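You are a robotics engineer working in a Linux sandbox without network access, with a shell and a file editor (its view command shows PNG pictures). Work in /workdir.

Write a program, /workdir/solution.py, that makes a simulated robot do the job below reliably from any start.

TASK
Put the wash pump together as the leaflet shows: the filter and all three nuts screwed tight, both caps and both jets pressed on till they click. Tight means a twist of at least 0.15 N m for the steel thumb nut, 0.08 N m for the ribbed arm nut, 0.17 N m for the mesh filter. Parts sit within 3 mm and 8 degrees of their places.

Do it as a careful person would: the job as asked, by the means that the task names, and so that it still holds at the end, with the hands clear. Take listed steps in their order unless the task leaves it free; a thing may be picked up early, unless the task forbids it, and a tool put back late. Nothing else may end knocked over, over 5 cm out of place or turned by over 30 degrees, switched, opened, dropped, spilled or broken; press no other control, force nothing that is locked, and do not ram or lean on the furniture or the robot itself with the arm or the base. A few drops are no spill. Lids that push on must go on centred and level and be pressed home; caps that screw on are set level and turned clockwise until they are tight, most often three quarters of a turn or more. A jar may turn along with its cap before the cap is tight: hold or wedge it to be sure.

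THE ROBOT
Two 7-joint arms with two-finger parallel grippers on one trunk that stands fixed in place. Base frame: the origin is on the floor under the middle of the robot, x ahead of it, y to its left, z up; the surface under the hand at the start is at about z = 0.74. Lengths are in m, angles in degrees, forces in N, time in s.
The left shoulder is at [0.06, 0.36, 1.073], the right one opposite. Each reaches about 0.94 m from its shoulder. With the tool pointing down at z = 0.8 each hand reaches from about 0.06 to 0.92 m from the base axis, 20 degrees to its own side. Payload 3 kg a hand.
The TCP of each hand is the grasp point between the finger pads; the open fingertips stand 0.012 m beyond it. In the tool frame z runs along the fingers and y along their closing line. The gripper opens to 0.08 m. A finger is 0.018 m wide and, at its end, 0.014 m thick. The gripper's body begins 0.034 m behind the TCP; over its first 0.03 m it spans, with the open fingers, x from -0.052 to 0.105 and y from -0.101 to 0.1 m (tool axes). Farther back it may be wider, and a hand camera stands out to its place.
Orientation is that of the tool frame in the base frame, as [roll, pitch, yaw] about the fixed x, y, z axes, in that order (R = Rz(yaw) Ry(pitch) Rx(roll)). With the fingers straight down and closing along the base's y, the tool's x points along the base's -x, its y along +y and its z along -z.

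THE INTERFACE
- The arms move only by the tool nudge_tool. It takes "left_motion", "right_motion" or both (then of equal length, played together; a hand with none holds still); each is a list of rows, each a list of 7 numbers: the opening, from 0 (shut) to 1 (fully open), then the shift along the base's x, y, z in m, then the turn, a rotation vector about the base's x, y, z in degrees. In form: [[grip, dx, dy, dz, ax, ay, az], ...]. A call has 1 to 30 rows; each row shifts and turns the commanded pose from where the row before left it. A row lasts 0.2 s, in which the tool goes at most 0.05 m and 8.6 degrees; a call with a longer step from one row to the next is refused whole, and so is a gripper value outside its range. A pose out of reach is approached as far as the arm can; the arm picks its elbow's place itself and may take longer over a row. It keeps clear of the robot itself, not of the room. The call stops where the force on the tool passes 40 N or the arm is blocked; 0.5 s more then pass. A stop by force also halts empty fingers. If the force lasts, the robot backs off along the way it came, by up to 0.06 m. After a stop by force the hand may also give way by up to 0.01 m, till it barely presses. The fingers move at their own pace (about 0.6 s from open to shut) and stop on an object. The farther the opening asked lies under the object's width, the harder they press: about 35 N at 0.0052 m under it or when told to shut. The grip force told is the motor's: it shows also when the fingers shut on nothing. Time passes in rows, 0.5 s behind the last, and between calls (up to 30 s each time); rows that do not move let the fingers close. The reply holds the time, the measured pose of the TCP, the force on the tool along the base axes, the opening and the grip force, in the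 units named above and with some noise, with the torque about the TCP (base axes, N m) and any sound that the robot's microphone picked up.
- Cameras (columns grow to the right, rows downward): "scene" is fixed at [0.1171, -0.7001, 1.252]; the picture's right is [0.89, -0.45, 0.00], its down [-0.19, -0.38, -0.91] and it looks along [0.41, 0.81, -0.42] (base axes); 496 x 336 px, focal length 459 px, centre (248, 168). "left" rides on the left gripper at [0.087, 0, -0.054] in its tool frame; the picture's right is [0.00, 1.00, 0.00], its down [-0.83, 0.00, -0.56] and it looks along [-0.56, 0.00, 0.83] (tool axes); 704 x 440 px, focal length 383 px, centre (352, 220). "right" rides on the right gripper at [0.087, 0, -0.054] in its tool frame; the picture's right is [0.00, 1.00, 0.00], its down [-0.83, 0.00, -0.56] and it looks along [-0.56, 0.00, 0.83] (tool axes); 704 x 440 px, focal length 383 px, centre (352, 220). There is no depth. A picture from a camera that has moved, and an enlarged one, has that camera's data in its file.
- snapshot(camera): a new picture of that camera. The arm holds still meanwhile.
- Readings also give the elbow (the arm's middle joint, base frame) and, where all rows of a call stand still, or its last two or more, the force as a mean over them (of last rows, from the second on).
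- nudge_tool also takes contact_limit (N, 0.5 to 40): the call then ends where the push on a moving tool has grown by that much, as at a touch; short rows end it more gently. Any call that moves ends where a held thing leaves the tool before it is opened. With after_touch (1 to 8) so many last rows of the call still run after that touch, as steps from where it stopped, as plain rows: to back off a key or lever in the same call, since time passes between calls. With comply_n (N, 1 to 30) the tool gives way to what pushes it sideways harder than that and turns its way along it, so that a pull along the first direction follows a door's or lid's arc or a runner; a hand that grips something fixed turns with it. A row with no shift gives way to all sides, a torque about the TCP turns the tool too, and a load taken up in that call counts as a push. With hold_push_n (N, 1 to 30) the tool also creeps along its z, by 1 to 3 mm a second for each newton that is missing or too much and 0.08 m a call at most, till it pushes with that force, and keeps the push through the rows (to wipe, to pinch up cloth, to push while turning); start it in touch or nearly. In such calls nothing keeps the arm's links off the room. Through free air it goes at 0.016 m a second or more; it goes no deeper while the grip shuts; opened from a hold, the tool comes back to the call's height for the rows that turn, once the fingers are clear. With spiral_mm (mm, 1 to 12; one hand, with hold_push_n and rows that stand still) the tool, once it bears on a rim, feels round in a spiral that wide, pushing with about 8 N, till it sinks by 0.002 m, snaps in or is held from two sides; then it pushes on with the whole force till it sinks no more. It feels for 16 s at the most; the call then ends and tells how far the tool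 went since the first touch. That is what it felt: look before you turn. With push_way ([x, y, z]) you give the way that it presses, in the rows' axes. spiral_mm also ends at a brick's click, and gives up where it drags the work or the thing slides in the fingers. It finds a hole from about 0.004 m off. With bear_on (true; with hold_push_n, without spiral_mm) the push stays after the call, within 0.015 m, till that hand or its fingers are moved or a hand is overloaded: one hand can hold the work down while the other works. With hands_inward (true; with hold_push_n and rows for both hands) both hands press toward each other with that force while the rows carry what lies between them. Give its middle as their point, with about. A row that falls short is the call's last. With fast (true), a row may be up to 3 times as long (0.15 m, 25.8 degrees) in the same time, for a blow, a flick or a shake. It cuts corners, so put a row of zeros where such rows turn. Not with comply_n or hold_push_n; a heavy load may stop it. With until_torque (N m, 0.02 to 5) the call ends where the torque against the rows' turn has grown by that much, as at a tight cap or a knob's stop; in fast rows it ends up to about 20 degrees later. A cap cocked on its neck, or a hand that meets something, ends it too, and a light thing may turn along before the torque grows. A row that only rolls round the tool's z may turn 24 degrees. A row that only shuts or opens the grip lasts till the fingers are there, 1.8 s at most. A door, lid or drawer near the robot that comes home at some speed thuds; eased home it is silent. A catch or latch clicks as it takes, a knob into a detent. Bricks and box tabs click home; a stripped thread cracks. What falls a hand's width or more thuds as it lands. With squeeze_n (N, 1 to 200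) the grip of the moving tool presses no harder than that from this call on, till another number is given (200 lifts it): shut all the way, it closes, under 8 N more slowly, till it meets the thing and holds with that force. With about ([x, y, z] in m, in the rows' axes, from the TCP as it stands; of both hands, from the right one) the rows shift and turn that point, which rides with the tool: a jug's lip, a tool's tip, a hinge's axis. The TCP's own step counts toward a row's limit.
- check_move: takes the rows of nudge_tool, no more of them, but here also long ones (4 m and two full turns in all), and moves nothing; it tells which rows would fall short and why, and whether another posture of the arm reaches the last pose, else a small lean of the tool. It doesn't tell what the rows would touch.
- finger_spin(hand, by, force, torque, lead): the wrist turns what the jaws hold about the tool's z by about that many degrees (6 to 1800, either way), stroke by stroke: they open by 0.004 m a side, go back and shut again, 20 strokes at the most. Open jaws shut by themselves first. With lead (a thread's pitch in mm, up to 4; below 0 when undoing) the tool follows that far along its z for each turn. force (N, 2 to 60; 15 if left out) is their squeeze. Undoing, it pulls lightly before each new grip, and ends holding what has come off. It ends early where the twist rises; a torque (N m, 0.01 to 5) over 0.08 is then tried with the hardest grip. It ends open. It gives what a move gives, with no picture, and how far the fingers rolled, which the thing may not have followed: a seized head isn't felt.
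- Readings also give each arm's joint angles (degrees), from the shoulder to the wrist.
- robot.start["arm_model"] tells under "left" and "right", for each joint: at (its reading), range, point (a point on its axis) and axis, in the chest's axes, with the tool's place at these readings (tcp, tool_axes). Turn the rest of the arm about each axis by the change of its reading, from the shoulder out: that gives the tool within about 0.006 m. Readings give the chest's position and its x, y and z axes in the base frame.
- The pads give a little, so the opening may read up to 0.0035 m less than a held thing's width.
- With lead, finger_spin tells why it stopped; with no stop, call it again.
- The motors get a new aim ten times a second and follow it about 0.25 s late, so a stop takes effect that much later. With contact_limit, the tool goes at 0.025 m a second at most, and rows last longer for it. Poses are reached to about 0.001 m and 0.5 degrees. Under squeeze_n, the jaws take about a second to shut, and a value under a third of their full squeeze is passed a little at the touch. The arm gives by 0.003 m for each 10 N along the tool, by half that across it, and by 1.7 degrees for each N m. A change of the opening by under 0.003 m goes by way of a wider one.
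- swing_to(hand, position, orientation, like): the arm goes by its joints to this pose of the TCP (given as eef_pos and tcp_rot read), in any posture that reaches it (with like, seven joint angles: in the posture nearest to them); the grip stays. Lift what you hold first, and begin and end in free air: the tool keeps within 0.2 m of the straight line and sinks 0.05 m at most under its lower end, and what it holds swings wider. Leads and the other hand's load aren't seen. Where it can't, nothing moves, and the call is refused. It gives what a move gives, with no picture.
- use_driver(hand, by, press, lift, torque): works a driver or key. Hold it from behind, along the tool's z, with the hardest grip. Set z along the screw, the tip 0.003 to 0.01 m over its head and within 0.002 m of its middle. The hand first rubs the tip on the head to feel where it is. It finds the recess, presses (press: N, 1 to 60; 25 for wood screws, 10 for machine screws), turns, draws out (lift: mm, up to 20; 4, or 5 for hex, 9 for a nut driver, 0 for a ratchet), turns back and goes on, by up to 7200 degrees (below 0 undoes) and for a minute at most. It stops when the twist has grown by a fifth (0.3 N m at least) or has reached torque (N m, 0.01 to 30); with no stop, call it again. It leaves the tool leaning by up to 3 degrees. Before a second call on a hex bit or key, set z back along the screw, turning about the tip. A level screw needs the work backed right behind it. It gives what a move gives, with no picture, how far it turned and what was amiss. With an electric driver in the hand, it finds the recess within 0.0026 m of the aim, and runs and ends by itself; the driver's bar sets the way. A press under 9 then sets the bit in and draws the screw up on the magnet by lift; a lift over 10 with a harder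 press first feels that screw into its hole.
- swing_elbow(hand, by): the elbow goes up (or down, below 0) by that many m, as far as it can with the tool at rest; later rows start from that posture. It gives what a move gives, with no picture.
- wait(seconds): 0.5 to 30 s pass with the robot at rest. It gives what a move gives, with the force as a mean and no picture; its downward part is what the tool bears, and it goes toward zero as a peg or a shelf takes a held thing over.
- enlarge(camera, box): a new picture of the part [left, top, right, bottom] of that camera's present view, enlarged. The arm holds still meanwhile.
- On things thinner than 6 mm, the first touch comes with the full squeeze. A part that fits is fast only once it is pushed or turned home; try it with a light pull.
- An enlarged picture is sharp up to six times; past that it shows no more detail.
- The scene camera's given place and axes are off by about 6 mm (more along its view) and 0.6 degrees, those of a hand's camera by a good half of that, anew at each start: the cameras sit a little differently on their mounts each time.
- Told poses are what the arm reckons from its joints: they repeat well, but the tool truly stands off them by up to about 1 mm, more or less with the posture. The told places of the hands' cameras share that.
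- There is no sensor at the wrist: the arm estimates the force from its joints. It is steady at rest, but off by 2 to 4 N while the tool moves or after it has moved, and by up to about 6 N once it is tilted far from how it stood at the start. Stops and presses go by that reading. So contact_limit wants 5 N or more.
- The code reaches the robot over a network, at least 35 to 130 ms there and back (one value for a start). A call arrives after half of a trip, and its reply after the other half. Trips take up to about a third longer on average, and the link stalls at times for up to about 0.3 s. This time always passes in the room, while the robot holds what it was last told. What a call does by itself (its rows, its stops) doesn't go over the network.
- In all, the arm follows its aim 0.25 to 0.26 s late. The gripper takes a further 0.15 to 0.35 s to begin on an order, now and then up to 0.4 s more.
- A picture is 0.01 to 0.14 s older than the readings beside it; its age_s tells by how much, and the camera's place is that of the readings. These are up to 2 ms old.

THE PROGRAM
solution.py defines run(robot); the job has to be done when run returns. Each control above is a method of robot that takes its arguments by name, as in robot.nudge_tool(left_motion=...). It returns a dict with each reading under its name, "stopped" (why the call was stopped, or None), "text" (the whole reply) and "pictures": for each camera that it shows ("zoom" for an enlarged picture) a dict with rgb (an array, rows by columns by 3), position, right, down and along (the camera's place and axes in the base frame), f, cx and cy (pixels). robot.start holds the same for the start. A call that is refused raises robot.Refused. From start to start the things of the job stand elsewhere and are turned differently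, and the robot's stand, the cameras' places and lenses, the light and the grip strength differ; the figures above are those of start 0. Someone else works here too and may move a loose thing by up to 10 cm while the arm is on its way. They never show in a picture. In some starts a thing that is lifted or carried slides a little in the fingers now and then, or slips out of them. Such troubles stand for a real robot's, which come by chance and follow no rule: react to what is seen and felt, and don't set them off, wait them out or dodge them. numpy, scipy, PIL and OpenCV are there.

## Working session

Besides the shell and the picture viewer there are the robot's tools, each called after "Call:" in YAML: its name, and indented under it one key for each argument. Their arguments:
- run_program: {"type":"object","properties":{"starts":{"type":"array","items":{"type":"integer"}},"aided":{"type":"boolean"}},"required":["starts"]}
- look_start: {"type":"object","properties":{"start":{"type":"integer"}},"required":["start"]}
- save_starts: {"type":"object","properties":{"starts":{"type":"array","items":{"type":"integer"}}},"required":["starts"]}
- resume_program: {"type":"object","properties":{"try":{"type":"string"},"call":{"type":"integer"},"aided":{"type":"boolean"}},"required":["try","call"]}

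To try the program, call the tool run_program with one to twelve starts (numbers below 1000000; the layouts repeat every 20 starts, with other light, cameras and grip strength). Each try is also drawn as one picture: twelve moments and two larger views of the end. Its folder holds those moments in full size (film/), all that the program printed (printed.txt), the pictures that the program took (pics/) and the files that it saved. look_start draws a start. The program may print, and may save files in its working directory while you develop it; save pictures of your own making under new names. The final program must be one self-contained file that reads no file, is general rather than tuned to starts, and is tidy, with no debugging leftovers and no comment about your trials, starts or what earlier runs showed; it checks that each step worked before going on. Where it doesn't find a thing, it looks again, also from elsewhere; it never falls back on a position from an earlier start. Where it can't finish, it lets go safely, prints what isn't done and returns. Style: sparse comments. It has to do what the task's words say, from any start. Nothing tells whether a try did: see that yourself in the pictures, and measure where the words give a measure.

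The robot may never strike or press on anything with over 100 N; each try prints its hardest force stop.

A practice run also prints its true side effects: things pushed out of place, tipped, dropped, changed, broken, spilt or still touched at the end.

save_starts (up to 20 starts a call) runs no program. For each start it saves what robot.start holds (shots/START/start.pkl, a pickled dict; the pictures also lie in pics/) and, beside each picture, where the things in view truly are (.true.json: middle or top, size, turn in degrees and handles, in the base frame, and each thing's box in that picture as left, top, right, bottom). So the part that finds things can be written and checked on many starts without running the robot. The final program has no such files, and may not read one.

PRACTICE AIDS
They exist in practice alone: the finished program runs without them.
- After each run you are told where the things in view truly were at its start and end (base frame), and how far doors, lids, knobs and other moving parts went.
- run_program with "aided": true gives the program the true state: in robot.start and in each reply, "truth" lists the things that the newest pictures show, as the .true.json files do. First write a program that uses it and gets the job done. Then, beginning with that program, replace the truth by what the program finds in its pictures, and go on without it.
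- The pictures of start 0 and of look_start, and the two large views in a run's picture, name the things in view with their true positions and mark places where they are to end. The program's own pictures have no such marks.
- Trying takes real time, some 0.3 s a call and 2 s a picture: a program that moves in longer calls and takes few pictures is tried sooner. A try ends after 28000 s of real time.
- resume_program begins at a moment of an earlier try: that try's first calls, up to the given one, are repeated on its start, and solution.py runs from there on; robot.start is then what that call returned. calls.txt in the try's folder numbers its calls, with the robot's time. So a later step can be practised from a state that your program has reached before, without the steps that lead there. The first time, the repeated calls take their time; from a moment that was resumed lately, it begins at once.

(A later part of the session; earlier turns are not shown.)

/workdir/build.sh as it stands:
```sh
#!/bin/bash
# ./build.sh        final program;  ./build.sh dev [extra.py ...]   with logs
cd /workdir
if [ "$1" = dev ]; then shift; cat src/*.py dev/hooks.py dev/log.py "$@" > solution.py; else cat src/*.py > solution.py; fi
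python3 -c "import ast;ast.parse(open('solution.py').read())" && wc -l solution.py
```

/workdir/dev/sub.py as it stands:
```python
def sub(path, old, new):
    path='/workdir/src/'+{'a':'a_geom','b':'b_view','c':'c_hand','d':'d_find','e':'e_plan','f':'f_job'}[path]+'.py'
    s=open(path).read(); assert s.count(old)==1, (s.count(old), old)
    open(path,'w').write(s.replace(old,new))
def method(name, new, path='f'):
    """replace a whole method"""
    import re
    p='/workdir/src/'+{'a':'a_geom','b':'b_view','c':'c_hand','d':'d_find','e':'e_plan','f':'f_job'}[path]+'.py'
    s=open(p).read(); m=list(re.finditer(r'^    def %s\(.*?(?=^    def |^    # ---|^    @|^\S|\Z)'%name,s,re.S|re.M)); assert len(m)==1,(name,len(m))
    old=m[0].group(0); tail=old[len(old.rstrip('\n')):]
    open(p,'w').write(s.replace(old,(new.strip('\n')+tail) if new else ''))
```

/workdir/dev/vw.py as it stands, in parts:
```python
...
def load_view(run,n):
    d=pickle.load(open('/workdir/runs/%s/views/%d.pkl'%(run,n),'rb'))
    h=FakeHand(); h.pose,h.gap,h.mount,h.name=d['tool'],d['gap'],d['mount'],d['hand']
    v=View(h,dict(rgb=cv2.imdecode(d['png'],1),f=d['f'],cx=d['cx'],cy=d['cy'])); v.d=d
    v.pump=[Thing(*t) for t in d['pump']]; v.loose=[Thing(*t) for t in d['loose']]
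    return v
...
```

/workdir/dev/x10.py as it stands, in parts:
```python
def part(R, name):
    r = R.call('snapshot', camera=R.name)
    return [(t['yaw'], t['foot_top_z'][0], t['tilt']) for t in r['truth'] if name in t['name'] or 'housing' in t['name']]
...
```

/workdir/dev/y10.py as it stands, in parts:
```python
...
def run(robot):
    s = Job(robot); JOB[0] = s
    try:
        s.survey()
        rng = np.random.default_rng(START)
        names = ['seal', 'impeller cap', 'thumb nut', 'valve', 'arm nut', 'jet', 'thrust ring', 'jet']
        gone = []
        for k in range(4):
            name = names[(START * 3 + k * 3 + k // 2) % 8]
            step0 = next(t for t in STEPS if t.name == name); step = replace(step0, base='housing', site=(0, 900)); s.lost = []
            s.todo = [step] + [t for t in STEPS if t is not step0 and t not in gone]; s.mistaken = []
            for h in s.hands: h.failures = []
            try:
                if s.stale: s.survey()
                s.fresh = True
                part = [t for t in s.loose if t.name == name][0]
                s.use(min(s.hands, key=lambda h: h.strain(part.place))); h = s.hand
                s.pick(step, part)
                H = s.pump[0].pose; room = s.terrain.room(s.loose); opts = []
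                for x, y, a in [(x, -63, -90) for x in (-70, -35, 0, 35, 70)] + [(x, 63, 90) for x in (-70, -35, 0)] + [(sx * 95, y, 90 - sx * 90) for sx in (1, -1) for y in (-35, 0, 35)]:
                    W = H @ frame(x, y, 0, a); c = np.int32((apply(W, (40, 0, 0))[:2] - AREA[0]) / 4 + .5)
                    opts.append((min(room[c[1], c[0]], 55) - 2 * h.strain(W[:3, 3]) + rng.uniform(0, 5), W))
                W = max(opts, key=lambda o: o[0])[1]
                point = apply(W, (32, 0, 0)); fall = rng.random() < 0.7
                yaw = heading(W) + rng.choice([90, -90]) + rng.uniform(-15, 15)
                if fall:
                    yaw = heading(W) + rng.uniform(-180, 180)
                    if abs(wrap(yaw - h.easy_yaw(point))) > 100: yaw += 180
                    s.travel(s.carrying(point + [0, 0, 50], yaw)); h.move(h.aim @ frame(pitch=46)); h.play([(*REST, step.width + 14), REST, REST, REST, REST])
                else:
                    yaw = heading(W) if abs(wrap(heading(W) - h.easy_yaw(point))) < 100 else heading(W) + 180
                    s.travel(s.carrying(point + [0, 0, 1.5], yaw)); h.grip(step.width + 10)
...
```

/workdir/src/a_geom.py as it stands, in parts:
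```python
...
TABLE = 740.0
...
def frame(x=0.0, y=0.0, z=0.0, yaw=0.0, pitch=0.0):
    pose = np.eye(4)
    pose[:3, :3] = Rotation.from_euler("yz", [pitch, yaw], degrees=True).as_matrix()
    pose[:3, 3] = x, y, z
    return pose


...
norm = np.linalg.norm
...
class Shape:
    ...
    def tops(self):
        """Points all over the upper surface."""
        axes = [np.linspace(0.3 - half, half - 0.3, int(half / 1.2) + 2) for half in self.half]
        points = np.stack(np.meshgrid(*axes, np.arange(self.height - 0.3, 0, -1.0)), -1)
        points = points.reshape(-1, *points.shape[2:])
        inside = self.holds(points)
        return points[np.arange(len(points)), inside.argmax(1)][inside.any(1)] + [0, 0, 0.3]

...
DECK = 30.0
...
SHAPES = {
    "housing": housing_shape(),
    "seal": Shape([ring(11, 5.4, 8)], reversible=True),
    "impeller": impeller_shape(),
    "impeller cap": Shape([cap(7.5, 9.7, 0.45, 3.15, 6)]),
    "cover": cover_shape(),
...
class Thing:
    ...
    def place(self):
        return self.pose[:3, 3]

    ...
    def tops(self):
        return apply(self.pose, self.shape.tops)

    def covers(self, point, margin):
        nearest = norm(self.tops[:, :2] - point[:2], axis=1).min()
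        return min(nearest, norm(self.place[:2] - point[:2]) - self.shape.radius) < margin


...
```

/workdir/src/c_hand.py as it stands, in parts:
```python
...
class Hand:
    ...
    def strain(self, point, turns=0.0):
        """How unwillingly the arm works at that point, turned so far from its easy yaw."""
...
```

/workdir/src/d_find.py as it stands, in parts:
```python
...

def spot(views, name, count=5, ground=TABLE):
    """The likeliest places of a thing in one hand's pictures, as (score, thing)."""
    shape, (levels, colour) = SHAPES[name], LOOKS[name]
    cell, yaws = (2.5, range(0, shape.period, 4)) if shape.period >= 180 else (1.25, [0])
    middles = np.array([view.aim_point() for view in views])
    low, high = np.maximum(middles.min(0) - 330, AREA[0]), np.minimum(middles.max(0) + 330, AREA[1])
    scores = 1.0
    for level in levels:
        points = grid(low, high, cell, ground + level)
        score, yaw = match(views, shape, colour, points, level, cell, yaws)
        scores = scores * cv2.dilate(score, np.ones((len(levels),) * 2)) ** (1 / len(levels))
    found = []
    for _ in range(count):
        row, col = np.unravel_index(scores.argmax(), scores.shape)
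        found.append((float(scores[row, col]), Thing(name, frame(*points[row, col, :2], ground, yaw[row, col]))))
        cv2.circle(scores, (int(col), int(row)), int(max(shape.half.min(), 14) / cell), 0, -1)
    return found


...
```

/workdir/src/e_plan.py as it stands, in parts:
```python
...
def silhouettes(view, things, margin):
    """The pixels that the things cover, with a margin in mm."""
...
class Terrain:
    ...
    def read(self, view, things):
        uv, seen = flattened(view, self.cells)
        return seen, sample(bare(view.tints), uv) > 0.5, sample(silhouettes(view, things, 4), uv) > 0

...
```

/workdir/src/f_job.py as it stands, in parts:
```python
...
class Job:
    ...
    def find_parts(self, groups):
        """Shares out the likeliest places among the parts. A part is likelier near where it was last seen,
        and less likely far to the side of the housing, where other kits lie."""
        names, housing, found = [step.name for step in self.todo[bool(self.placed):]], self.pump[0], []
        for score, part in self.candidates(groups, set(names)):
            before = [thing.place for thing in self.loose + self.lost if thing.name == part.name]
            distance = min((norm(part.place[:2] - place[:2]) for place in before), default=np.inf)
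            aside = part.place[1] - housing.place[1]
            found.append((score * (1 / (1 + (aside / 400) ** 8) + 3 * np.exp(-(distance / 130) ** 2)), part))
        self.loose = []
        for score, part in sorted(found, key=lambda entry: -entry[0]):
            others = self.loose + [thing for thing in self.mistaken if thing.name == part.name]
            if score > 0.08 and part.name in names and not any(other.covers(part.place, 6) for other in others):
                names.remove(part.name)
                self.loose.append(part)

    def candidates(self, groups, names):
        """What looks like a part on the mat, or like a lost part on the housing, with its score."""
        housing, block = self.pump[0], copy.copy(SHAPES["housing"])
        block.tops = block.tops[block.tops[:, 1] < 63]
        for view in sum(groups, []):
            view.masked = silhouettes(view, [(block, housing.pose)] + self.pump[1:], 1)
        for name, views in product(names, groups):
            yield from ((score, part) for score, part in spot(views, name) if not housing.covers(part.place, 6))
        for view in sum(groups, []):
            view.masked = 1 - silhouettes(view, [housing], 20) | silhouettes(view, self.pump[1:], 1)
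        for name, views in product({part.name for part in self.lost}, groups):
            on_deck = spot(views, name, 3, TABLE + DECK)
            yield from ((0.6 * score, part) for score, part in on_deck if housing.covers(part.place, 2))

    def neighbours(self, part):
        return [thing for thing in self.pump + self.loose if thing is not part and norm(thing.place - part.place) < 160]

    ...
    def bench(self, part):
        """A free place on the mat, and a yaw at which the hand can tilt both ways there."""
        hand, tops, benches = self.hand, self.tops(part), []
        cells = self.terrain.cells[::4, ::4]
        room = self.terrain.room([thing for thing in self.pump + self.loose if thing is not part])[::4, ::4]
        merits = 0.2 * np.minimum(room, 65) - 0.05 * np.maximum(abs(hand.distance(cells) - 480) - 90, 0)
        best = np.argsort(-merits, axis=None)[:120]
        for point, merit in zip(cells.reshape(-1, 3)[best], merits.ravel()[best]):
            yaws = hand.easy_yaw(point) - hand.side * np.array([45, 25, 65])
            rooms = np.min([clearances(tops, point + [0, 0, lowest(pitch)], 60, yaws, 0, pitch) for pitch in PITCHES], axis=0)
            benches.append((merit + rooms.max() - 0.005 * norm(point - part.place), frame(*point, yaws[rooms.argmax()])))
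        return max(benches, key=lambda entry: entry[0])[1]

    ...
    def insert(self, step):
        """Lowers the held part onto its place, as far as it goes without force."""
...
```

View /tmp/m.png

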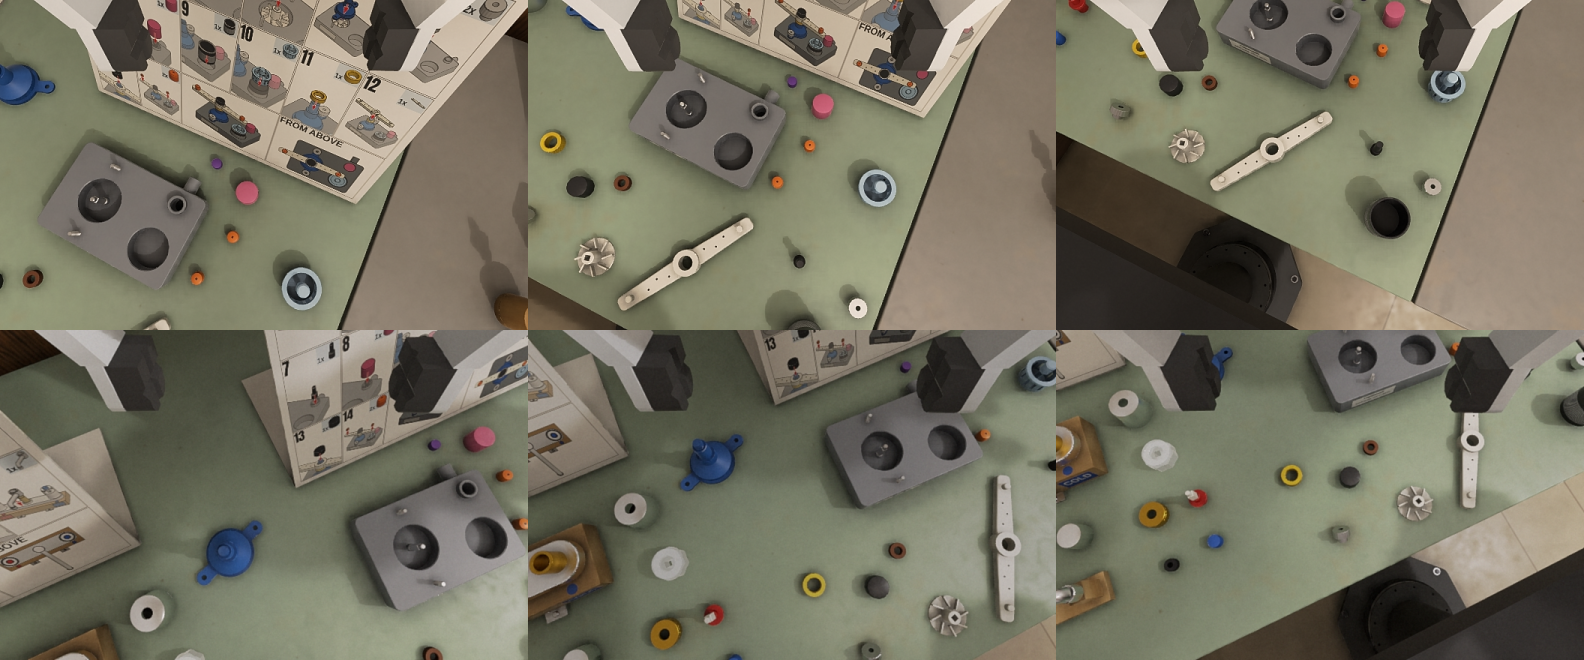

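```bash
cd /workdir && export OPENBLAS_NUM_THREADS=1; cat > dev/cs2.py <<'EOF'
exec(open('/workdir/dev/vw.py').read())
for run,first,name,true in [('055_start185',85,'thumb nut',(340,149)),('055_start185',94,'thumb nut',(340,149)),('055_start185',103,'thumb nut',(340,149)),('055_start185',112,'thumb nut',(340,149))]:
    views=[load_view(run,n) for n in range(first,first+6)]
    for v in views: v.masked=silhouettes(v,views[-1].pump,1)
    for g in (views[:3],views[3:]):
        c=spot(g,name,40)
        free=[(sc,p) for sc,p in c if not any(t.covers(p.place,6) for t in views[-1].loose+views[-1].pump if t.name!=name)]
        print(run,first,g[0].hand.name,'true:',[(k,round(sc,3)) for k,(sc,p) in enumerate(c) if norm(p.place[:2]-true)<22],'free:',[(round(sc,2),*np.round(p.place[:2]).astype(int).tolist()) for sc,p in free[:7]])
EOF
python3 dev/cs2.py
```

```text
055_start185 85 right true: [(17, 0.102)] free: [(1.01, 430, -311), (0.16, 725, -295), (0.1, 341, 148), (0.09, 720, 95), (0.09, 840, -253), (0.09, 266, -307), (0.08, 780, -305)]
055_start185 85 left true: [(13, 0.133)] free: [(0.27, 489, 479), (0.16, 898, 351), (0.14, 548, 347), (0.13, 345, 149), (0.13, 559, 335), (0.11, 469, 311), (0.11, 561, 350)]
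055_start185 94 right true: [] free: [(0.95, 430, -312), (0.15, 725, -294), (0.09, 936, -330), (0.09, 724, -173), (0.09, 231, -345), (0.09, 726, -148), (0.09, 270, -307)]
055_start185 94 left true: [(8, 0.149), (31, 0.073)] free: [(0.29, 482, 480), (0.15, 899, 350), (0.15, 340, 145), (0.13, 548, 346), (0.12, 561, 341), (0.11, 734, 531), (0.11, 720, 103)]
055_start185 103 left true: [(5, 0.206), (38, 0.073)] free: [(0.29, 484, 485), (0.21, 339, 146), (0.13, 498, 483), (0.13, 719, 105), (0.12, 546, 345), (0.12, 561, 341), (0.11, 469, 311)]
055_start185 103 right true: [] free: [(1.03, 430, -310), (0.14, 725, -294), (0.11, 721, -37), (0.1, 225, -350), (0.1, 949, -324), (0.1, 721, 104), (0.09, 720, -16)]
055_start185 112 right true: [(18, 0.091)] free: [(1.02, 429, -310), (0.16, 725, -294), (0.1, 720, 103), (0.09, 340, 148), (0.09, 841, -253), (0.09, 721, -39), (0.09, 802, -227)]
055_start185 112 left true: [(11, 0.159)] free: [(0.28, 491, 479), (0.17, 898, 351), (0.16, 345, 148), (0.13, 550, 348), (0.13, 560, 336), (0.1, 469, 311), (0.1, 720, 104)]
```

```bash
cd /workdir && export OPENBLAS_NUM_THREADS=1; python3 - <<'EOF'
import sys; sys.path.insert(0,'/workdir/dev')
from sub import *
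method('candidates','''
    def candidates(self, groups, names):
        """What looks like a part on the mat, or like a lost part on the housing, with its score."""
        housing, block, lost = self.pump[0], copy.copy(SHAPES["housing"]), {part.name for part in self.lost}
        block.tops = block.tops[block.tops[:, 1] < 63]      # without the outlet
        for view in sum(groups, []):
            view.masked = silhouettes(view, [(block, housing.pose)] + self.pump[1:], 1)
        for name, views in product(names, groups):
            on_mat = spot(views, name, 20 if name in lost else 5, TABLE)
            yield from ((score, part) for score, part in on_mat if not housing.covers(part.place, 6))
        for view in sum(groups, []):
            view.masked = 1 - silhouettes(view, [housing], 20) | silhouettes(view, self.pump[1:], 1)
        for name, views in product(lost, groups):
            on_deck = spot(views, name, 3, TABLE + DECK)
            yield from ((0.6 * score, part) for score, part in on_deck if housing.covers(part.place, 2))
''')
sub('d','def spot(views, name, count=5, ground=TABLE):','def spot(views, name, count, ground=TABLE):')
sub('f','spot(views, name, 20 if name in lost else 5, TABLE)','spot(views, name, 20 if name in lost else 5)')
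sub('f','''            benches.append((merit + rooms.max() - 0.005 * norm(point - part.place), frame(*point, yaws[rooms.argmax()])))
''','''            merit += rooms.max() - hand.strain(point) - 0.005 * norm(point - part.place)
            benches.append((merit, frame(*point, yaws[rooms.argmax()])))
''')
EOF
grep -n "spot(" src/*.py dev/mock.py; ./build.sh dev && python3 dev/mock.py 22 | tail -3
sed -i "s/names\[(START \* 3 + k \* 3 + k \/\/ 2) % 8\]/['thumb nut', 'valve', 'jet', 'impeller cap', 'arm nut', 'seal'][(START + k * 2 + k \/\/ 3) % 6]/; s/for k in range(4):/for k in range(3):/; s/rng.random() < 0.7/rng.random() < 0.85/" dev/y10.py; ./build.sh dev dev/y10.py
```

```text
src/d_find.py:85:def spot(views, name, count, ground=TABLE):
src/f_job.py:162:            for _, (_, pose) in spot(views, "housing", 2):
src/f_job.py:243:            on_mat = spot(views, name, 20 if name in lost else 5)
src/f_job.py:248:            on_deck = spot(views, name, 3, TABLE + DECK)
dev/mock.py:34:def spot(views,name,count=5,ground=740): return [(.9,Thing(name,p)) for k,p in TRUE if k==name and ground==740]
1806 solution.py
The pump is put together.
4.857499837875366
1878 solution.py
```

Call:
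run_program:
  starts: [189,190,191,192,193,194,195,196]
  aided: true

```text
start 189: the program ran to its end; ended at 528 s after 301 calls; force stops 0; side effects: none; picture: runs/056_start189/film.png
truly, at the start (base frame, m): pump housing middle [0.537, 0.059, 0.764], turned -94.0 degrees; shaft seal middle [0.394, 0.333, 0.744], turned -83.0 degrees; pump impeller middle [0.299, 0.004, 0.75], turned 54.0 degrees; pump cover middle [0.62, 0.311, 0.778], turned -107.0 degrees; thrust ring middle [0.477, 0.264, 0.745], turned -137.0 degrees; spare spray arm middle [0.336, 0.163, 0.749], turned -61.0 degrees; drain valve middle [0.518, 0.215, 0.757], turned -50.0 degrees; coarse strainer middle [0.66, -0.106, 0.759], turned -98.0 degrees; impeller cap middle [0.45, 0.197, 0.745], turned -162.0 degrees; steel thumb nut middle [0.408, -0.149, 0.749], turned 131.0 degrees; steel thumb nut middle [0.384, -0.202, 0.749], turned -94.0 degrees; ribbed arm nut middle [0.351, -0.113, 0.748], turned -104.0 degrees; spray jet middle [0.303, -0.073, 0.746], turned 20.0 degrees; spray jet middle [0.75, -0.134, 0.746], turned 19.0 degrees; valve cap middle [0.678, 0.044, 0.752], turned -51.0 degrees; mesh filter middle [0.52, -0.139, 0.763], turned -106.0 degrees
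truly, at the end (base frame, m): pump housing middle [0.537, 0.059, 0.764], turned -94.0 degrees; shaft seal middle [0.397, -0.043, 0.744], turned -129.0 degrees; pump impeller middle [0.299, 0.004, 0.75], turned 54.0 degrees; pump cover middle [0.62, 0.311, 0.778], turned -107.0 degrees; thrust ring middle [0.477, 0.264, 0.745], turned -137.0 degrees; spare spray arm middle [0.336, 0.164, 0.749], turned -61.0 degrees; drain valve middle [0.384, 0.26, 0.757], turned 15.0 degrees; coarse strainer middle [0.66, -0.106, 0.759], turned -98.0 degrees; impeller cap middle [0.424, 0.202, 0.745], turned 64.0 degrees; steel thumb nut middle [0.408, -0.149, 0.749], turned 131.0 degrees; steel thumb nut middle [0.384, -0.202, 0.749], turned -94.0 degrees; ribbed arm nut middle [0.351, -0.113, 0.748], turned -104.0 degrees; spray jet middle [0.303, -0.073, 0.746], turned 20.0 degrees; spray jet middle [0.75, -0.134, 0.746], turned 19.0 degrees; valve cap middle [0.678, 0.044, 0.752], turned -51.0 degrees; mesh filter middle [0.52, -0.139, 0.763], turned -106.0 degrees
impeller cap [ 88. -16.   5.] tilt 180 ['DONE'] call 153
seal [ 72. -28.   4.] tilt 180 ['DONE'] call 204
valve [123.  16.   7.] tilt 98 ['DONE'] call 297

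start 190: the program ran to its end; ended at 418 s after 231 calls; force stops 0; side effects: none; picture: runs/056_start190/film.png
truly, at the start (base frame, m): pump housing middle [0.56, -0.029, 0.764], turned -78.0 degrees; shaft seal middle [0.377, 0.21, 0.744], turned -31.0 degrees; pump impeller middle [0.344, 0.113, 0.75], turned 6.0 degrees; pump cover middle [0.633, 0.193, 0.778], turned 5.0 degrees; thrust ring middle [0.475, 0.318, 0.745], turned -138.0 degrees; spare spray arm middle [0.353, -0.044, 0.749], turned -86.0 degrees; drain valve middle [0.535, 0.192, 0.757], turned 55.0 degrees; coarse strainer middle [0.546, -0.197, 0.759], turned -25.0 degrees; impeller cap middle [0.411, 0.102, 0.745], turned -177.0 degrees; steel thumb nut middle [0.42, -0.204, 0.749], turned 156.0 degrees; steel thumb nut middle [0.45, -0.262, 0.749], turned 155.0 degrees; ribbed arm nut middle [0.277, -0.03, 0.748], turned -123.0 degrees; spray jet middle [0.273, 0.075, 0.746], turned -6.0 degrees; spray jet middle [0.401, -0.143, 0.746], turned -76.0 degrees; valve cap middle [0.659, -0.203, 0.752], turned 132.0 degrees; mesh filter middle [0.277, -0.106, 0.763], turned 153.0 degrees
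truly, at the end (base frame, m): pump housing middle [0.56, -0.029, 0.764], turned -78.0 degrees; shaft seal middle [0.377, 0.21, 0.744], turned -31.0 degrees; pump impeller middle [0.344, 0.113, 0.75], turned 6.0 degrees; pump cover middle [0.633, 0.193, 0.778], turned 5.0 degrees; thrust ring middle [0.475, 0.318, 0.745], turned -138.0 degrees; spare spray arm middle [0.353, -0.044, 0.749], turned -86.0 degrees; drain valve middle [0.535, 0.192, 0.757], turned 55.0 degrees; coarse strainer middle [0.546, -0.197, 0.759], turned -25.0 degrees; impeller cap middle [0.411, 0.102, 0.745], turned -177.0 degrees; steel thumb nut middle [0.42, -0.204, 0.749], turned 156.0 degrees; steel thumb nut middle [0.294, 0.201, 0.75], turned 75.0 degrees; ribbed arm nut middle [0.452, 0.171, 0.748], turned -64.0 degrees; spray jet middle [0.273, 0.075, 0.746], turned -6.0 degrees; spray jet middle [0.401, -0.143, 0.746], turned -76.0 degrees; valve cap middle [0.659, -0.203, 0.752], turned 132.0 degrees; mesh filter middle [0.277, -0.106, 0.763], turned 153.0 degrees
arm nut [87. -8. 15.] tilt 90 ['DONE'] call 136
thumb nut [ 15. -23.   9.] tilt 180 ['the arm does not reach', 'the arm does not reach', 'the arm does not reach', 'the arm does not reach'] call 223
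jet not dropped: the arm does not reach
Withdrawing: the arm does not reach

start 191: the program ran to its end; ended at 375 s after 204 calls; force stops 0; side effects: none; picture: runs/056_start191/film.png
truly, at the start (base frame, m): pump housing middle [0.633, -0.11, 0.764], turned -88.0 degrees; shaft seal middle [0.412, 0.039, 0.744], turned -121.0 degrees; pump impeller middle [0.394, -0.193, 0.75], turned -76.0 degrees; pump cover middle [0.703, 0.112, 0.778], turned -73.0 degrees; thrust ring middle [0.694, 0.233, 0.745], turned -142.0 degrees; spare spray arm middle [0.428, -0.066, 0.749], turned 151.0 degrees; drain valve middle [0.614, 0.018, 0.757], turned -5.0 degrees; coarse strainer middle [0.524, -0.357, 0.759], turned 175.0 degrees; impeller cap middle [0.481, 0.195, 0.745], turned -43.0 degrees; steel thumb nut middle [0.482, 0.057, 0.749], turned -163.0 degrees; steel thumb nut middle [0.397, -0.287, 0.749], turned -63.0 degrees; ribbed arm nut middle [0.51, -0.234, 0.748], turned -66.0 degrees; spray jet middle [0.451, -0.247, 0.746], turned 14.0 degrees; spray jet middle [0.725, -0.296, 0.746], turned -114.0 degrees; valve cap middle [0.847, -0.288, 0.752], turned -173.0 degrees; mesh filter middle [0.63, -0.266, 0.763], turned -70.0 degrees
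truly, at the end (base frame, m): 
seal [66. 30.  3.] tilt 180 ['DONE'] call 96
valve [-65.  60.  17.] tilt 0 ['DONE'] call 147
impeller cap [217. 160.   5.] tilt 0 ['DONE'] call 200

start 192: the program ran to its end; ended at 754 s after 416 calls; force stops 0; side effects: none; picture: runs/056_start192/film.png
truly, at the start (base frame, m): pump housing middle [0.534, -0.056, 0.764], turned -94.0 degrees; shaft seal middle [0.341, 0.138, 0.744], turned 165.0 degrees; pump impeller middle [0.326, -0.025, 0.75], turned 112.0 degrees; pump cover middle [0.555, 0.149, 0.778], turned 42.0 degrees; thrust ring middle [0.353, 0.047, 0.745], turned -176.0 degrees; spare spray arm middle [0.341, 0.243, 0.749], turned -171.0 degrees; drain valve middle [0.666, 0.022, 0.757], turned -19.0 degrees; coarse strainer middle [0.552, -0.244, 0.759], turned 37.0 degrees; impeller cap middle [0.281, 0.109, 0.745], turned 133.0 degrees; steel thumb nut middle [0.399, -0.032, 0.749], turned 46.0 degrees; steel thumb nut middle [0.373, -0.154, 0.749], turned 102.0 degrees; ribbed arm nut middle [0.282, -0.113, 0.748], turned 173.0 degrees; spray jet middle [0.359, -0.09, 0.746], turned 126.0 degrees; spray jet middle [0.641, -0.292, 0.746], turned 125.0 degrees; valve cap middle [0.663, -0.166, 0.752], turned 55.0 degrees; mesh filter middle [0.346, -0.246, 0.763], turned 139.0 degrees
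truly, at the end (base frame, m): pump housing middle [0.534, -0.056, 0.764], turned -94.0 degrees; shaft seal middle [0.341, 0.138, 0.744], turned 165.0 degrees; pump impeller middle [0.326, -0.025, 0.75], turned 112.0 degrees; pump cover middle [0.555, 0.149, 0.778], turned 42.0 degrees; thrust ring middle [0.377, 0.054, 0.745], turned 180.0 degrees; spare spray arm middle [0.341, 0.243, 0.749], turned -171.0 degrees; drain valve middle [0.666, 0.022, 0.757], turned -19.0 degrees; coarse strainer middle [0.552, -0.244, 0.759], turned 37.0 degrees; impeller cap middle [0.281, 0.109, 0.745], turned 133.0 degrees; steel thumb nut middle [0.448, -0.22, 0.749], turned 32.0 degrees; steel thumb nut middle [0.353, 0.054, 0.75], turned -13.0 degrees; ribbed arm nut middle [0.439, 0.177, 0.748], turned -24.0 degrees; spray jet middle [0.448, 0.1, 0.746], turned -163.0 degrees; spray jet middle [0.641, -0.292, 0.746], turned 125.0 degrees; valve cap middle [0.663, -0.166, 0.752], turned 55.0 degrees; mesh filter middle [0.346, -0.246, 0.763], turned 139.0 degrees
thumb nut [101.   1.   9.] tilt 180 ['it left the fingers', 'DONE'] call 184
jet [ 11. -18.   6.] tilt 180 ['DONE'] call 301
arm nut [92. 23.  8.] tilt 180 ['DONE'] call 413

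start 193: the program ran to its end; ended at 587 s after 324 calls; force stops 0; side effects: none; picture: runs/056_start193/film.png
truly, at the start (base frame, m): pump housing middle [0.525, 0.05, 0.764], turned -90.0 degrees; shaft seal middle [0.323, 0.218, 0.744], turned -124.0 degrees; pump impeller middle [0.392, 0.271, 0.75], turned -81.0 degrees; pump cover middle [0.507, 0.29, 0.778], turned -132.0 degrees; thrust ring middle [0.296, 0.266, 0.745], turned -89.0 degrees; spare spray arm middle [0.328, 0.095, 0.749], turned -167.0 degrees; drain valve middle [0.563, 0.191, 0.757], turned -115.0 degrees; coarse strainer middle [0.569, -0.123, 0.759], turned -153.0 degrees; impeller cap middle [0.627, 0.11, 0.745], turned 69.0 degrees; steel thumb nut middle [0.373, -0.104, 0.749], turned 49.0 degrees; steel thumb nut middle [0.65, -0.073, 0.749], turned 43.0 degrees; ribbed arm nut middle [0.332, -0.158, 0.748], turned 109.0 degrees; spray jet middle [0.326, -0.076, 0.746], turned -69.0 degrees; spray jet middle [0.327, -0.029, 0.746], turned 118.0 degrees; valve cap middle [0.647, 0.063, 0.752], turned -127.0 degrees; mesh filter middle [0.485, -0.17, 0.763], turned -176.0 degrees
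truly, at the end (base frame, m): pump housing middle [0.525, 0.048, 0.764], turned -89.0 degrees; shaft seal middle [0.36, 0.181, 0.744], turned 88.0 degrees; pump impeller middle [0.392, 0.271, 0.75], turned -81.0 degrees; pump cover middle [0.51, 0.285, 0.778], turned -132.0 degrees; thrust ring middle [0.296, 0.266, 0.745], turned -89.0 degrees; spare spray arm middle [0.328, 0.095, 0.749], turned -167.0 degrees; drain valve middle [0.455, 0.209, 0.757], turned 23.0 degrees; coarse strainer middle [0.569, -0.123, 0.759], turned -153.0 degrees; impeller cap middle [0.393, 0.005, 0.745], turned -73.0 degrees; steel thumb nut middle [0.373, -0.104, 0.749], turned 49.0 degrees; steel thumb nut middle [0.65, -0.073, 0.749], turned 43.0 degrees; ribbed arm nut middle [0.332, -0.158, 0.748], turned 109.0 degrees; spray jet middle [0.326, -0.076, 0.746], turned -69.0 degrees; spray jet middle [0.327, -0.029, 0.746], turned 118.0 degrees; valve cap middle [0.647, 0.063, 0.752], turned -127.0 degrees; mesh filter middle [0.485, -0.17, 0.763], turned -176.0 degrees
valve [15. -1.  7.] tilt 98 ['DONE'] call 143
impeller cap [12. 25.  5.] tilt 180 ['DONE'] call 267
seal [ 67. -37.   4.] tilt 180 ['DONE'] call 321

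start 194: the program ran to its end; ended at 592 s after 333 calls; force stops 0; side effects: none; picture: runs/056_start194/film.png
truly, at the start (base frame, m): pump housing middle [0.553, -0.033, 0.764], turned 153.0 degrees; shaft seal middle [0.364, 0.04, 0.744], turned 124.0 degrees; pump impeller middle [0.42, 0.252, 0.75], turned -97.0 degrees; pump cover middle [0.605, 0.211, 0.778], turned -49.0 degrees; thrust ring middle [0.491, 0.163, 0.745], turned 82.0 degrees; spare spray arm middle [0.288, 0.171, 0.749], turned -91.0 degrees; drain valve middle [0.734, -0.224, 0.757], turned -51.0 degrees; coarse strainer middle [0.594, -0.258, 0.759], turned 86.0 degrees; impeller cap middle [0.339, 0.101, 0.745], turned 81.0 degrees; steel thumb nut middle [0.629, -0.195, 0.749], turned -82.0 degrees; steel thumb nut middle [0.566, -0.187, 0.749], turned -32.0 degrees; ribbed arm nut middle [0.369, 0.177, 0.748], turned -15.0 degrees; spray jet middle [0.46, -0.199, 0.746], turned 71.0 degrees; spray jet middle [0.29, -0.061, 0.746], turned 161.0 degrees; valve cap middle [0.393, -0.16, 0.752], turned 65.0 degrees; mesh filter middle [0.307, -0.222, 0.763], turned 84.0 degrees
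truly, at the end (base frame, m): pump housing middle [0.553, -0.033, 0.764], turned 153.0 degrees; shaft seal middle [0.363, 0.039, 0.744], turned 125.0 degrees; pump impeller middle [0.42, 0.252, 0.75], turned -97.0 degrees; pump cover middle [0.605, 0.211, 0.778], turned -49.0 degrees; thrust ring middle [0.491, 0.163, 0.745], turned 82.0 degrees; spare spray arm middle [0.288, 0.171, 0.749], turned -91.0 degrees; drain valve middle [0.734, -0.224, 0.757], turned -51.0 degrees; coarse strainer middle [0.594, -0.258, 0.759], turned 86.0 degrees; impeller cap middle [0.339, 0.101, 0.745], turned 81.0 degrees; steel thumb nut middle [0.629, -0.195, 0.749], turned -82.0 degrees; steel thumb nut middle [0.472, -0.144, 0.749], turned -137.0 degrees; ribbed arm nut middle [0.432, 0.1, 0.748], turned 139.0 degrees; spray jet middle [0.448, -0.22, 0.746], turned 2.0 degrees; spray jet middle [0.29, -0.061, 0.746], turned 161.0 degrees; valve cap middle [0.393, -0.16, 0.752], turned 65.0 degrees; mesh filter middle [0.307, -0.222, 0.763], turned 84.0 degrees
jet [13. 14.  6.] tilt 0 ['DONE'] call 123
arm nut [134. -23.   8.] tilt 180 ['DONE'] call 230
thumb nut [82.  8. 10.] tilt 58 ['DONE'] call 330

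start 195: the program ran to its end; ended at 553 s after 308 calls; force stops 0; side effects: none; picture: runs/056_start195/film.png
truly, at the start (base frame, m): pump housing middle [0.551, -0.075, 0.764], turned -77.0 degrees; shaft seal middle [0.647, 0.228, 0.744], turned -23.0 degrees; pump impeller middle [0.349, 0.045, 0.75], turned 21.0 degrees; pump cover middle [0.433, 0.206, 0.778], turned -171.0 degrees; thrust ring middle [0.323, 0.121, 0.745], turned -3.0 degrees; spare spray arm middle [0.425, -0.05, 0.749], turned -90.0 degrees; drain valve middle [0.523, 0.138, 0.757], turned -36.0 degrees; coarse strainer middle [0.717, -0.281, 0.759], turned 26.0 degrees; impeller cap middle [0.51, 0.076, 0.745], turned 163.0 degrees; steel thumb nut middle [0.363, -0.249, 0.749], turned -133.0 degrees; steel thumb nut middle [0.36, -0.046, 0.749], turned 116.0 degrees; ribbed arm nut middle [0.48, -0.24, 0.748], turned -80.0 degrees; spray jet middle [0.524, -0.318, 0.746], turned -106.0 degrees; spray jet middle [0.352, -0.147, 0.746], turned 127.0 degrees; valve cap middle [0.691, -0.101, 0.752], turned -69.0 degrees; mesh filter middle [0.596, -0.273, 0.763], turned 176.0 degrees
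truly, at the end (base frame, m): pump housing middle [0.551, -0.075, 0.764], turned -77.0 degrees; shaft seal middle [0.348, 0.26, 0.744], turned -66.0 degrees; pump impeller middle [0.349, 0.045, 0.75], turned 21.0 degrees; pump cover middle [0.433, 0.206, 0.778], turned -171.0 degrees; thrust ring middle [0.323, 0.121, 0.745], turned -3.0 degrees; spare spray arm middle [0.425, -0.05, 0.749], turned -90.0 degrees; drain valve middle [0.512, 0.144, 0.757], turned 126.0 degrees; coarse strainer middle [0.717, -0.281, 0.759], turned 26.0 degrees; impeller cap middle [0.485, 0.076, 0.745], turned 97.0 degrees; steel thumb nut middle [0.363, -0.249, 0.749], turned -133.0 degrees; steel thumb nut middle [0.36, -0.046, 0.749], turned 116.0 degrees; ribbed arm nut middle [0.48, -0.24, 0.748], turned -80.0 degrees; spray jet middle [0.524, -0.318, 0.746], turned -106.0 degrees; spray jet middle [0.352, -0.147, 0.746], turned 127.0 degrees; valve cap middle [0.691, -0.101, 0.752], turned -69.0 degrees; mesh filter middle [0.596, -0.273, 0.763], turned 176.0 degrees
impeller cap [14. 23.  5.] tilt 180 ['DONE'] call 163
seal [11. -2.  4.] tilt 0 ['DONE'] call 244
valve [10. -2. 17.] tilt 0 ['DONE'] call 305

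start 196: the program ran to its end; ended at 505 s after 268 calls; force stops 0; side effects: none; picture: runs/056_start196/film.png
truly, at the start (base frame, m): pump housing middle [0.532, 0.0, 0.764], turned -91.0 degrees; shaft seal middle [0.316, 0.29, 0.744], turned 35.0 degrees; pump impeller middle [0.496, 0.276, 0.75], turned -155.0 degrees; pump cover middle [0.533, 0.168, 0.778], turned 81.0 degrees; thrust ring middle [0.394, 0.244, 0.745], turned 178.0 degrees; spare spray arm middle [0.493, -0.22, 0.749], turned 82.0 degrees; drain valve middle [0.603, -0.135, 0.757], turned -77.0 degrees; coarse strainer middle [0.612, -0.213, 0.759], turned -11.0 degrees; impeller cap middle [0.356, -0.153, 0.745], turned -140.0 degrees; steel thumb nut middle [0.375, 0.096, 0.749], turned 5.0 degrees; steel thumb nut middle [0.425, -0.105, 0.749], turned 161.0 degrees; ribbed arm nut middle [0.28, 0.049, 0.748], turned 173.0 degrees; spray jet middle [0.351, 0.013, 0.746], turned -66.0 degrees; spray jet middle [0.408, -0.053, 0.746], turned -15.0 degrees; valve cap middle [0.399, 0.014, 0.752], turned 19.0 degrees; mesh filter middle [0.294, -0.192, 0.763], turned 25.0 degrees
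truly, at the end (base frame, m): pump housing middle [0.532, 0.001, 0.764], turned -91.0 degrees; shaft seal middle [0.316, 0.29, 0.744], turned 35.0 degrees; pump impeller middle [0.496, 0.276, 0.75], turned -155.0 degrees; pump cover middle [0.533, 0.168, 0.778], turned 81.0 degrees; thrust ring middle [0.394, 0.244, 0.745], turned 178.0 degrees; spare spray arm middle [0.493, -0.22, 0.749], turned 82.0 degrees; drain valve middle [0.603, -0.135, 0.757], turned -77.0 degrees; coarse strainer middle [0.612, -0.213, 0.759], turned -11.0 degrees; impeller cap middle [0.356, -0.153, 0.745], turned -140.0 degrees; steel thumb nut middle [0.412, 0.145, 0.749], turned 173.0 degrees; steel thumb nut middle [0.425, -0.105, 0.749], turned 161.0 degrees; ribbed arm nut middle [0.34, 0.099, 0.748], turned 174.0 degrees; spray jet middle [0.351, 0.013, 0.746], turned -66.0 degrees; spray jet middle [0.424, -0.186, 0.746], turned -85.0 degrees; valve cap middle [0.399, 0.014, 0.752], turned 19.0 degrees; mesh filter middle [0.294, -0.192, 0.763], turned 25.0 degrees
arm nut not dropped: the arm nut is not where it was
thumb nut [ 16. -25.   9.] tilt 180 ['the hand met something', 'DONE'] call 201
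jet [ 13. -16.   6.] tilt 0 ['DONE'] call 265
```

```bash
cd /workdir && grep -v "fit#" runs/056_start190/log.txt | awk '/DROPPED thumb/{p=1} p' | grep -v found | tail -75 | cut -c1-330
```

```text
 175 t307 stand_up thumb nut thumb nut
 176 t329     l nudge 7  (379.00 500.90 1059.20 | 0.30 0.20 0.2) gap 80.1/0 [1.0, -0.2, 0.5] [-0.05, 0.08, 0.15]  
 176 t329 locate thumb nut
 177 t332     r nudge 12  (427.60 -19.20 1043.70 | -0.03 -0.30 -5.1) gap 80.1/0 [-0.7, -0.5, 0.6] [-0.12, -0.2, -0.02]  
 178 t333     r nudge 5  (428.50 -19.00 877.80 | 0.07 -0.31 -5.1) gap 80.1/0 [0.1, 0.0, 2.1] [0.0, -0.05, 0.09]  
 180 t337     r nudge 16  (480.30 -54.80 877.70 | -0.40 -0.08 114.9) gap 80.1/0 [0.1, 0.9, 0.3] [-0.3, 0.05, 0.13]  
 182 t341     r nudge 16  (486.40 8.30 877.10 | -0.11 0.20 -124.9) gap 80.1/0 [0.3, -0.4, 1.3] [-0.23, -0.26, 0.01]  
 183 t341   resting v60 share 0.60
 183 t341   rest 180 (469.67 -25.06 740.00 | 0.00 0.00 -0.0) TRUE(469 -25 740 yaw 56 tilt 180)
 183 t341 bench thumb nut
 183 t341   bench (296.00 196.00 740.00 | -0.00 0.00 157.0)
 183 t341 free_side thumb nut  
 183 t341   side (30, 5) room 6.6
 183 t341 shift thumb nut thumb nut     
 184 t347     r nudge 7  (464.30 -26.10 822.20 | -0.02 0.20 -173.4) gap 34.1/0 [0.3, 0.1, 1.6] [-0.16, 0.1, 0.09]  
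 185 t350     r nudge 1 {'contact_limit': 15} (464.60 -26.10 784.70 | -0.12 0.19 -173.3) gap 34.1/0 [-0.2, 0.2, 1.7] [-0.1, -0.03, 0.19]  
 186 t351     r nudge 2  (464.50 -26.40 784.30 | 0.01 -0.10 -173.0) gap 34.1/0 [0.2, 0.3, 0.6] [-0.12, 0.15, 0.07]  
 187 t352     r nudge 1 {'contact_limit': 12} (464.60 -25.90 759.90 | 0.01 -0.10 -173.0) gap 34.1/0 [1.3, 1.4, 1.2] [-0.23, 0.07, 0.2]  
 188 t353     r nudge 3 {'contact_limit': 6} (465.10 -25.40 754.30 | 0.01 -0.10 -173.0) gap 34.1/0 [1.5, 0.6, 0.9] [-0.18, -0.04, 0.12]  
 189 t354     r nudge 1 {'squeeze_n': 35} (465.20 -25.30 754.40 | 0.01 -0.10 -173.0) gap 22.7/30 [1.6, 0.8, 0.7] [-0.14, -0.04, 0.12]  
 190 t356     r nudge 2  (464.90 -26.10 784.10 | 0.01 -0.10 -173.0) gap 22.7/31 [1.0, 1.0, -0.5] [-0.09, 0.04, -0.05]  
 191 t356     r nudge 2  (464.50 -25.60 806.40 | 0.01 -0.10 -173.0) gap 22.7/31 [1.1, 0.8, -0.5] [-0.25, 0.06, 0.07]  
 192 t358     r nudge 7  (296.20 195.50 806.40 | 0.01 -0.10 -173.0) gap 22.7/31 [0.7, 0.1, -0.8] [-0.24, 0.06, -0.04]  
 193 t360     r nudge 1 {'contact_limit': 15} (296.30 195.20 784.00 | 0.01 -0.10 -173.0) gap 22.7/31 [0.8, 0.5, 2.0] [-0.22, 0.0, 0.11]  
 194 t361     r nudge 2  (296.30 196.30 784.20 | 0.01 -0.10 -173.0) gap 22.7/31 [0.3, 0.2, 0.5] [-0.27, 0.01, -0.07]  
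 195 t362     r nudge 1 {'contact_limit': 12} (295.60 195.30 759.70 | 0.01 -0.10 -173.0) gap 22.7/31 [0.2, -0.6, 1.1] [-0.09, 0.0, 0.18]  
 196 t364     r nudge 3 {'contact_limit': 6} (296.40 195.90 754.30 | 0.02 -0.20 -173.0) gap 22.7/31 [0.0, -0.2, 2.6] [-0.19, -0.05, 0.11]  
 197 t365     r nudge 1  (296.50 195.90 754.20 | -0.14 0.29 -173.0) gap 33.7/0 [0.3, -0.2, 1.3] [-0.2, 0.13, 0.03]  
 198 t366     r nudge 3  (296.50 195.40 813.90 | -0.14 0.29 -173.0) gap 33.7/0 [0.9, -0.1, -0.5] [-0.18, 0.04, 0.07]  
 198 t366 locate thumb nut
 199 t371     r nudge 22  (266.50 182.80 877.50 | -0.26 0.11 21.5) gap 80.1/0 [1.2, 0.9, 0.3] [-0.1, 0.09, 0.01]  
 201 t375     r nudge 16  (329.70 174.00 877.00 | -0.08 0.06 141.8) gap 80.1/0 [-0.2, 1.2, 1.5] [-0.26, 0.02, -0.03]  
 203 t379     r nudge 16  (305.70 232.80 878.60 | 0.13 0.18 -98.5) gap 80.1/0 [1.0, 0.6, 1.1] [-0.13, -0.1, -0.01]  
 204 t379   resting v63 share 0.66
 204 t379   rest 180 (300.36 196.27 740.00 | 0.00 0.00 -23.0) TRUE(300 196 740 yaw 56 tilt 180)
 204 t379 shift thumb nut thumb nut     
 205 t386     r nudge 14  (303.40 195.10 790.80 | 0.12 0.28 156.9) gap 33.7/0 [0.7, 0.8, 1.7] [-0.22, 0.09, 0.33]  
 206 t387     r nudge 5  (303.30 195.10 786.30 | 10.32 24.94 157.1) gap 33.7/0 [1.5, -0.5, 0.2] [-0.07, 0.06, 0.02]  
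 207 t389     r nudge 1 {'contact_limit': 12} (303.10 194.60 762.20 | 10.32 24.94 157.1) gap 33.7/0 [1.7, 0.7, 2.2] [-0.16, -0.09, 0.0]  
 208 t390     r nudge 3 {'contact_limit': 6} (302.90 194.50 757.00 | 10.32 24.94 157.1) gap 33.7/0 [1.5, 0.3, 1.5] [-0.18, 0.02, 0.08]  
 209 t391     r nudge 1 {'squeeze_n': 35} (302.90 194.50 757.10 | 10.32 24.94 157.1) gap 22.4/31 [1.4, 0.5, 1.4] [-0.22, 0.05, 0.06]  
 210 t392     r nudge 2  (303.00 194.60 786.00 | 10.39 25.00 157.0) gap 22.4/31 [1.1, 0.9, 0.0] [-0.27, -0.03, 0.07]  
 211 t394     r nudge 5  (296.30 196.40 787.90 | 0.22 0.01 157.2) gap 22.4/31 [0.9, 0.0, 0.4] [0.05, 0.02, 0.05]  
 212 t397     r nudge 7  (295.90 196.00 788.20 | -16.64 -39.27 156.9) gap 22.4/31 [0.4, -1.1, -0.7] [-0.26, -0.13, 0.24]  
 213 t398     r nudge 1 {'contact_limit': 12} (295.80 195.90 763.30 | -16.54 -39.23 157.0) gap 22.4/31 [0.5, -1.4, 2.0] [0.08, 0.19, 0.28]  
 214 t400     r nudge 3 {'contact_limit': 6} (296.10 195.90 758.50 | -16.54 -39.23 157.0) gap 22.4/31 [-0.1, -1.4, 2.4] [-0.1, 0.15, 0.35] stopped in row 3 (right hand): the force on the tool changed by as much as was asked; the  
 215 t401     r nudge 1  (296.10 195.90 758.50 | -16.54 -39.23 157.0) gap 33.4/0 [0.1, -1.6, 2.2] [-0.1, 0.14, 0.36]  
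 216 t402     r nudge 3  (295.30 196.10 813.50 | -16.52 -39.17 157.0) gap 33.4/0 [-0.6, -0.3, -0.4] [-0.32, -0.21, 0.09]  ['right hand out of reach, approached as far as the arm can: row 2 (row 2: the arm would meet the other arm; short by 0.005 m and 0.0 degrees)']
 217 t403     r nudge 2  (295.50 196.10 813.20 | -16.54 -39.23 157.0) gap 33.4/0 [-0.6, -0.3, 0.0] [-0.26, -0.21, 0.15]  ['right hand out of reach, approached as far as the arm can: row 1 (row 1: the arm would meet the other arm; short by 0.005 m and 0.0 degrees)']
 217 t403   ! shift Trouble('the arm does not reach')
 217 t403   ! stand_up Trouble('the arm does not reach')
 217 t403 survey
 218 t404     r nudge 2  (295.60 196.10 813.20 | -16.61 -39.20 156.9) gap 33.4/0 [-0.8, -0.6, -0.2] [-0.24, -0.23, 0.19]  ['right hand out of reach, approached as far as the arm can: row 1 (row 1: the arm would meet the other arm; short by 0.009 m and 0.0 degrees)']
 219 t404     r nudge 2  (295.50 196.10 813.20 | -16.61 -39.20 156.9) gap 33.4/0 [-0.6, -0.7, -0.2] [-0.21, -0.25, 0.22]  ['right hand out of reach, approached as far as the arm can: row 1 (row 1: the arm would meet the other arm; short by 0.009 m and 0.0 degrees)']
 219 t404   ! survey Trouble('the arm does not reach')
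 219 t404 survey
 220 t405     r nudge 2  (295.50 196.10 813.20 | -16.61 -39.20 156.9) gap 33.4/0 [-0.6, -0.6, -0.4] [-0.21, -0.25, 0.22]  ['right hand out of reach, approached as far as the arm can: row 1 (row 1: the arm would meet the other arm; short by 0.009 m and 0.0 degrees)']
 221 t406     r nudge 2  (295.50 196.10 813.20 | -16.61 -39.20 156.9) gap 33.4/0 [-0.8, -0.6, -0.3] [-0.2, -0.27, 0.24]  ['right hand out of reach, approached as far as the arm can: row 1 (row 1: the arm would meet the other arm; short by 0.009 m and 0.0 degrees)']
 221 t406   ! survey Trouble('the arm does not reach')
 221 t406 survey
 222 t407     r nudge 2  (295.50 196.10 813.20 | -16.61 -39.20 156.9) gap 33.4/0 [-0.7, -0.9, -0.4] [-0.16, -0.27, 0.27]  ['right hand out of reach, approached as far as the arm can: row 1 (row 1: the arm would meet the other arm; short by 0.009 m and 0.0 degrees)']
 223 t408     r nudge 2  (295.50 196.10 813.20 | -16.61 -39.20 156.9) gap 33.4/0 [-0.9, -1.0, -0.3] [-0.13, -0.26, 0.28]  ['right hand out of reach, approached as far as the arm can: row 1 (row 1: the arm would meet the other arm; short by 0.009 m and 0.0 degrees)']
 223 t408   ! survey Trouble('the arm does not reach')
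 223 t408 thumb nut [ 15. -23.   9.] tilt 180 ['the arm does not reach', 'the arm does not reach', 'the arm does not reach', 'the arm does not reach'] call 223
 223 t408 survey
 224 t408     r nudge 2  (295.50 196.10 813.20 | -16.61 -39.20 156.9) gap 33.4/0 [-0.7, -1.1, -0.1] [-0.12, -0.24, 0.3]  ['right hand out of reach, approached as far as the arm can: row 1 (row 1: the arm would meet the other arm; short by 0.009 m and 0.0 degrees)']
 225 t409     r nudge 2  (295.60 196.10 813.20 | -16.61 -39.20 156.9) gap 33.4/0 [-0.9, -1.0, -0.2] [-0.14, -0.22, 0.29]  ['right hand out of reach, approached as far as the arm can: row 1 (row 1: the arm would meet the other arm; short by 0.009 m and 0.0 degrees)']
 225 t409   ! survey Trouble('the arm does not reach')
 225 t409 jet not dropped: the arm does not reach
 226 t410     r nudge 2  (295.50 196.10 813.20 | -16.61 -39.20 156.9) gap 33.4/0 [-0.9, -0.9, -0.1] [-0.15, -0.23, 0.3]  ['right hand out of reach, approached as far as the arm can: row 1 (row 1: the arm would meet the other arm; short by 0.037 m and 0.0 degrees)']
 227 t411     r nudge 2  (295.50 196.10 813.20 | -16.61 -39.20 156.9) gap 33.4/0 [-0.7, -1.1, -0.1] [-0.12, -0.23, 0.32]  ['right hand out of reach, approached as far as the arm can: row 1 (row 1: the arm would meet the other arm; short by 0.037 m and 0.0 degrees)']
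 228 t412     l nudge 8  (405.40 431.60 1062.00 | 0.40 0.20 0.2) gap 80.1/0 [1.5, -0.7, 0.2] [-0.07, 0.25, 0.02]  ['left hand out of reach, approached as far as the arm can: row 2 (row 2: the arm would meet the other arm; short by 0.01 m and 0.0 degrees)']
 229 t414     l nudge 3  (404.70 431.50 1112.40 | 0.30 0.10 0.2) gap 80.1/0 [0.4, 0.2, 0.6] [-0.21, -0.05, 0.04]  
 230 t417     l swing 0 {'position': [0.4831, 0.2254, 1.1208], 'orientation': [-180.0, 0.0, -180.0]} (482.60 225.10 1120.40 | 0.00 -0.00 -0.1) gap 80.1/0 [0.7, -0.7, -0.1] [0.04, 0.04, 0.1]  
 231 t418     l nudge 3  (482.90 225.90 1071.30 | 0.00 -0.00 -0.1) gap 80.1/0 [0.8, 0.2, 1.1] [-0.13, -0.04, 0.17]  
```

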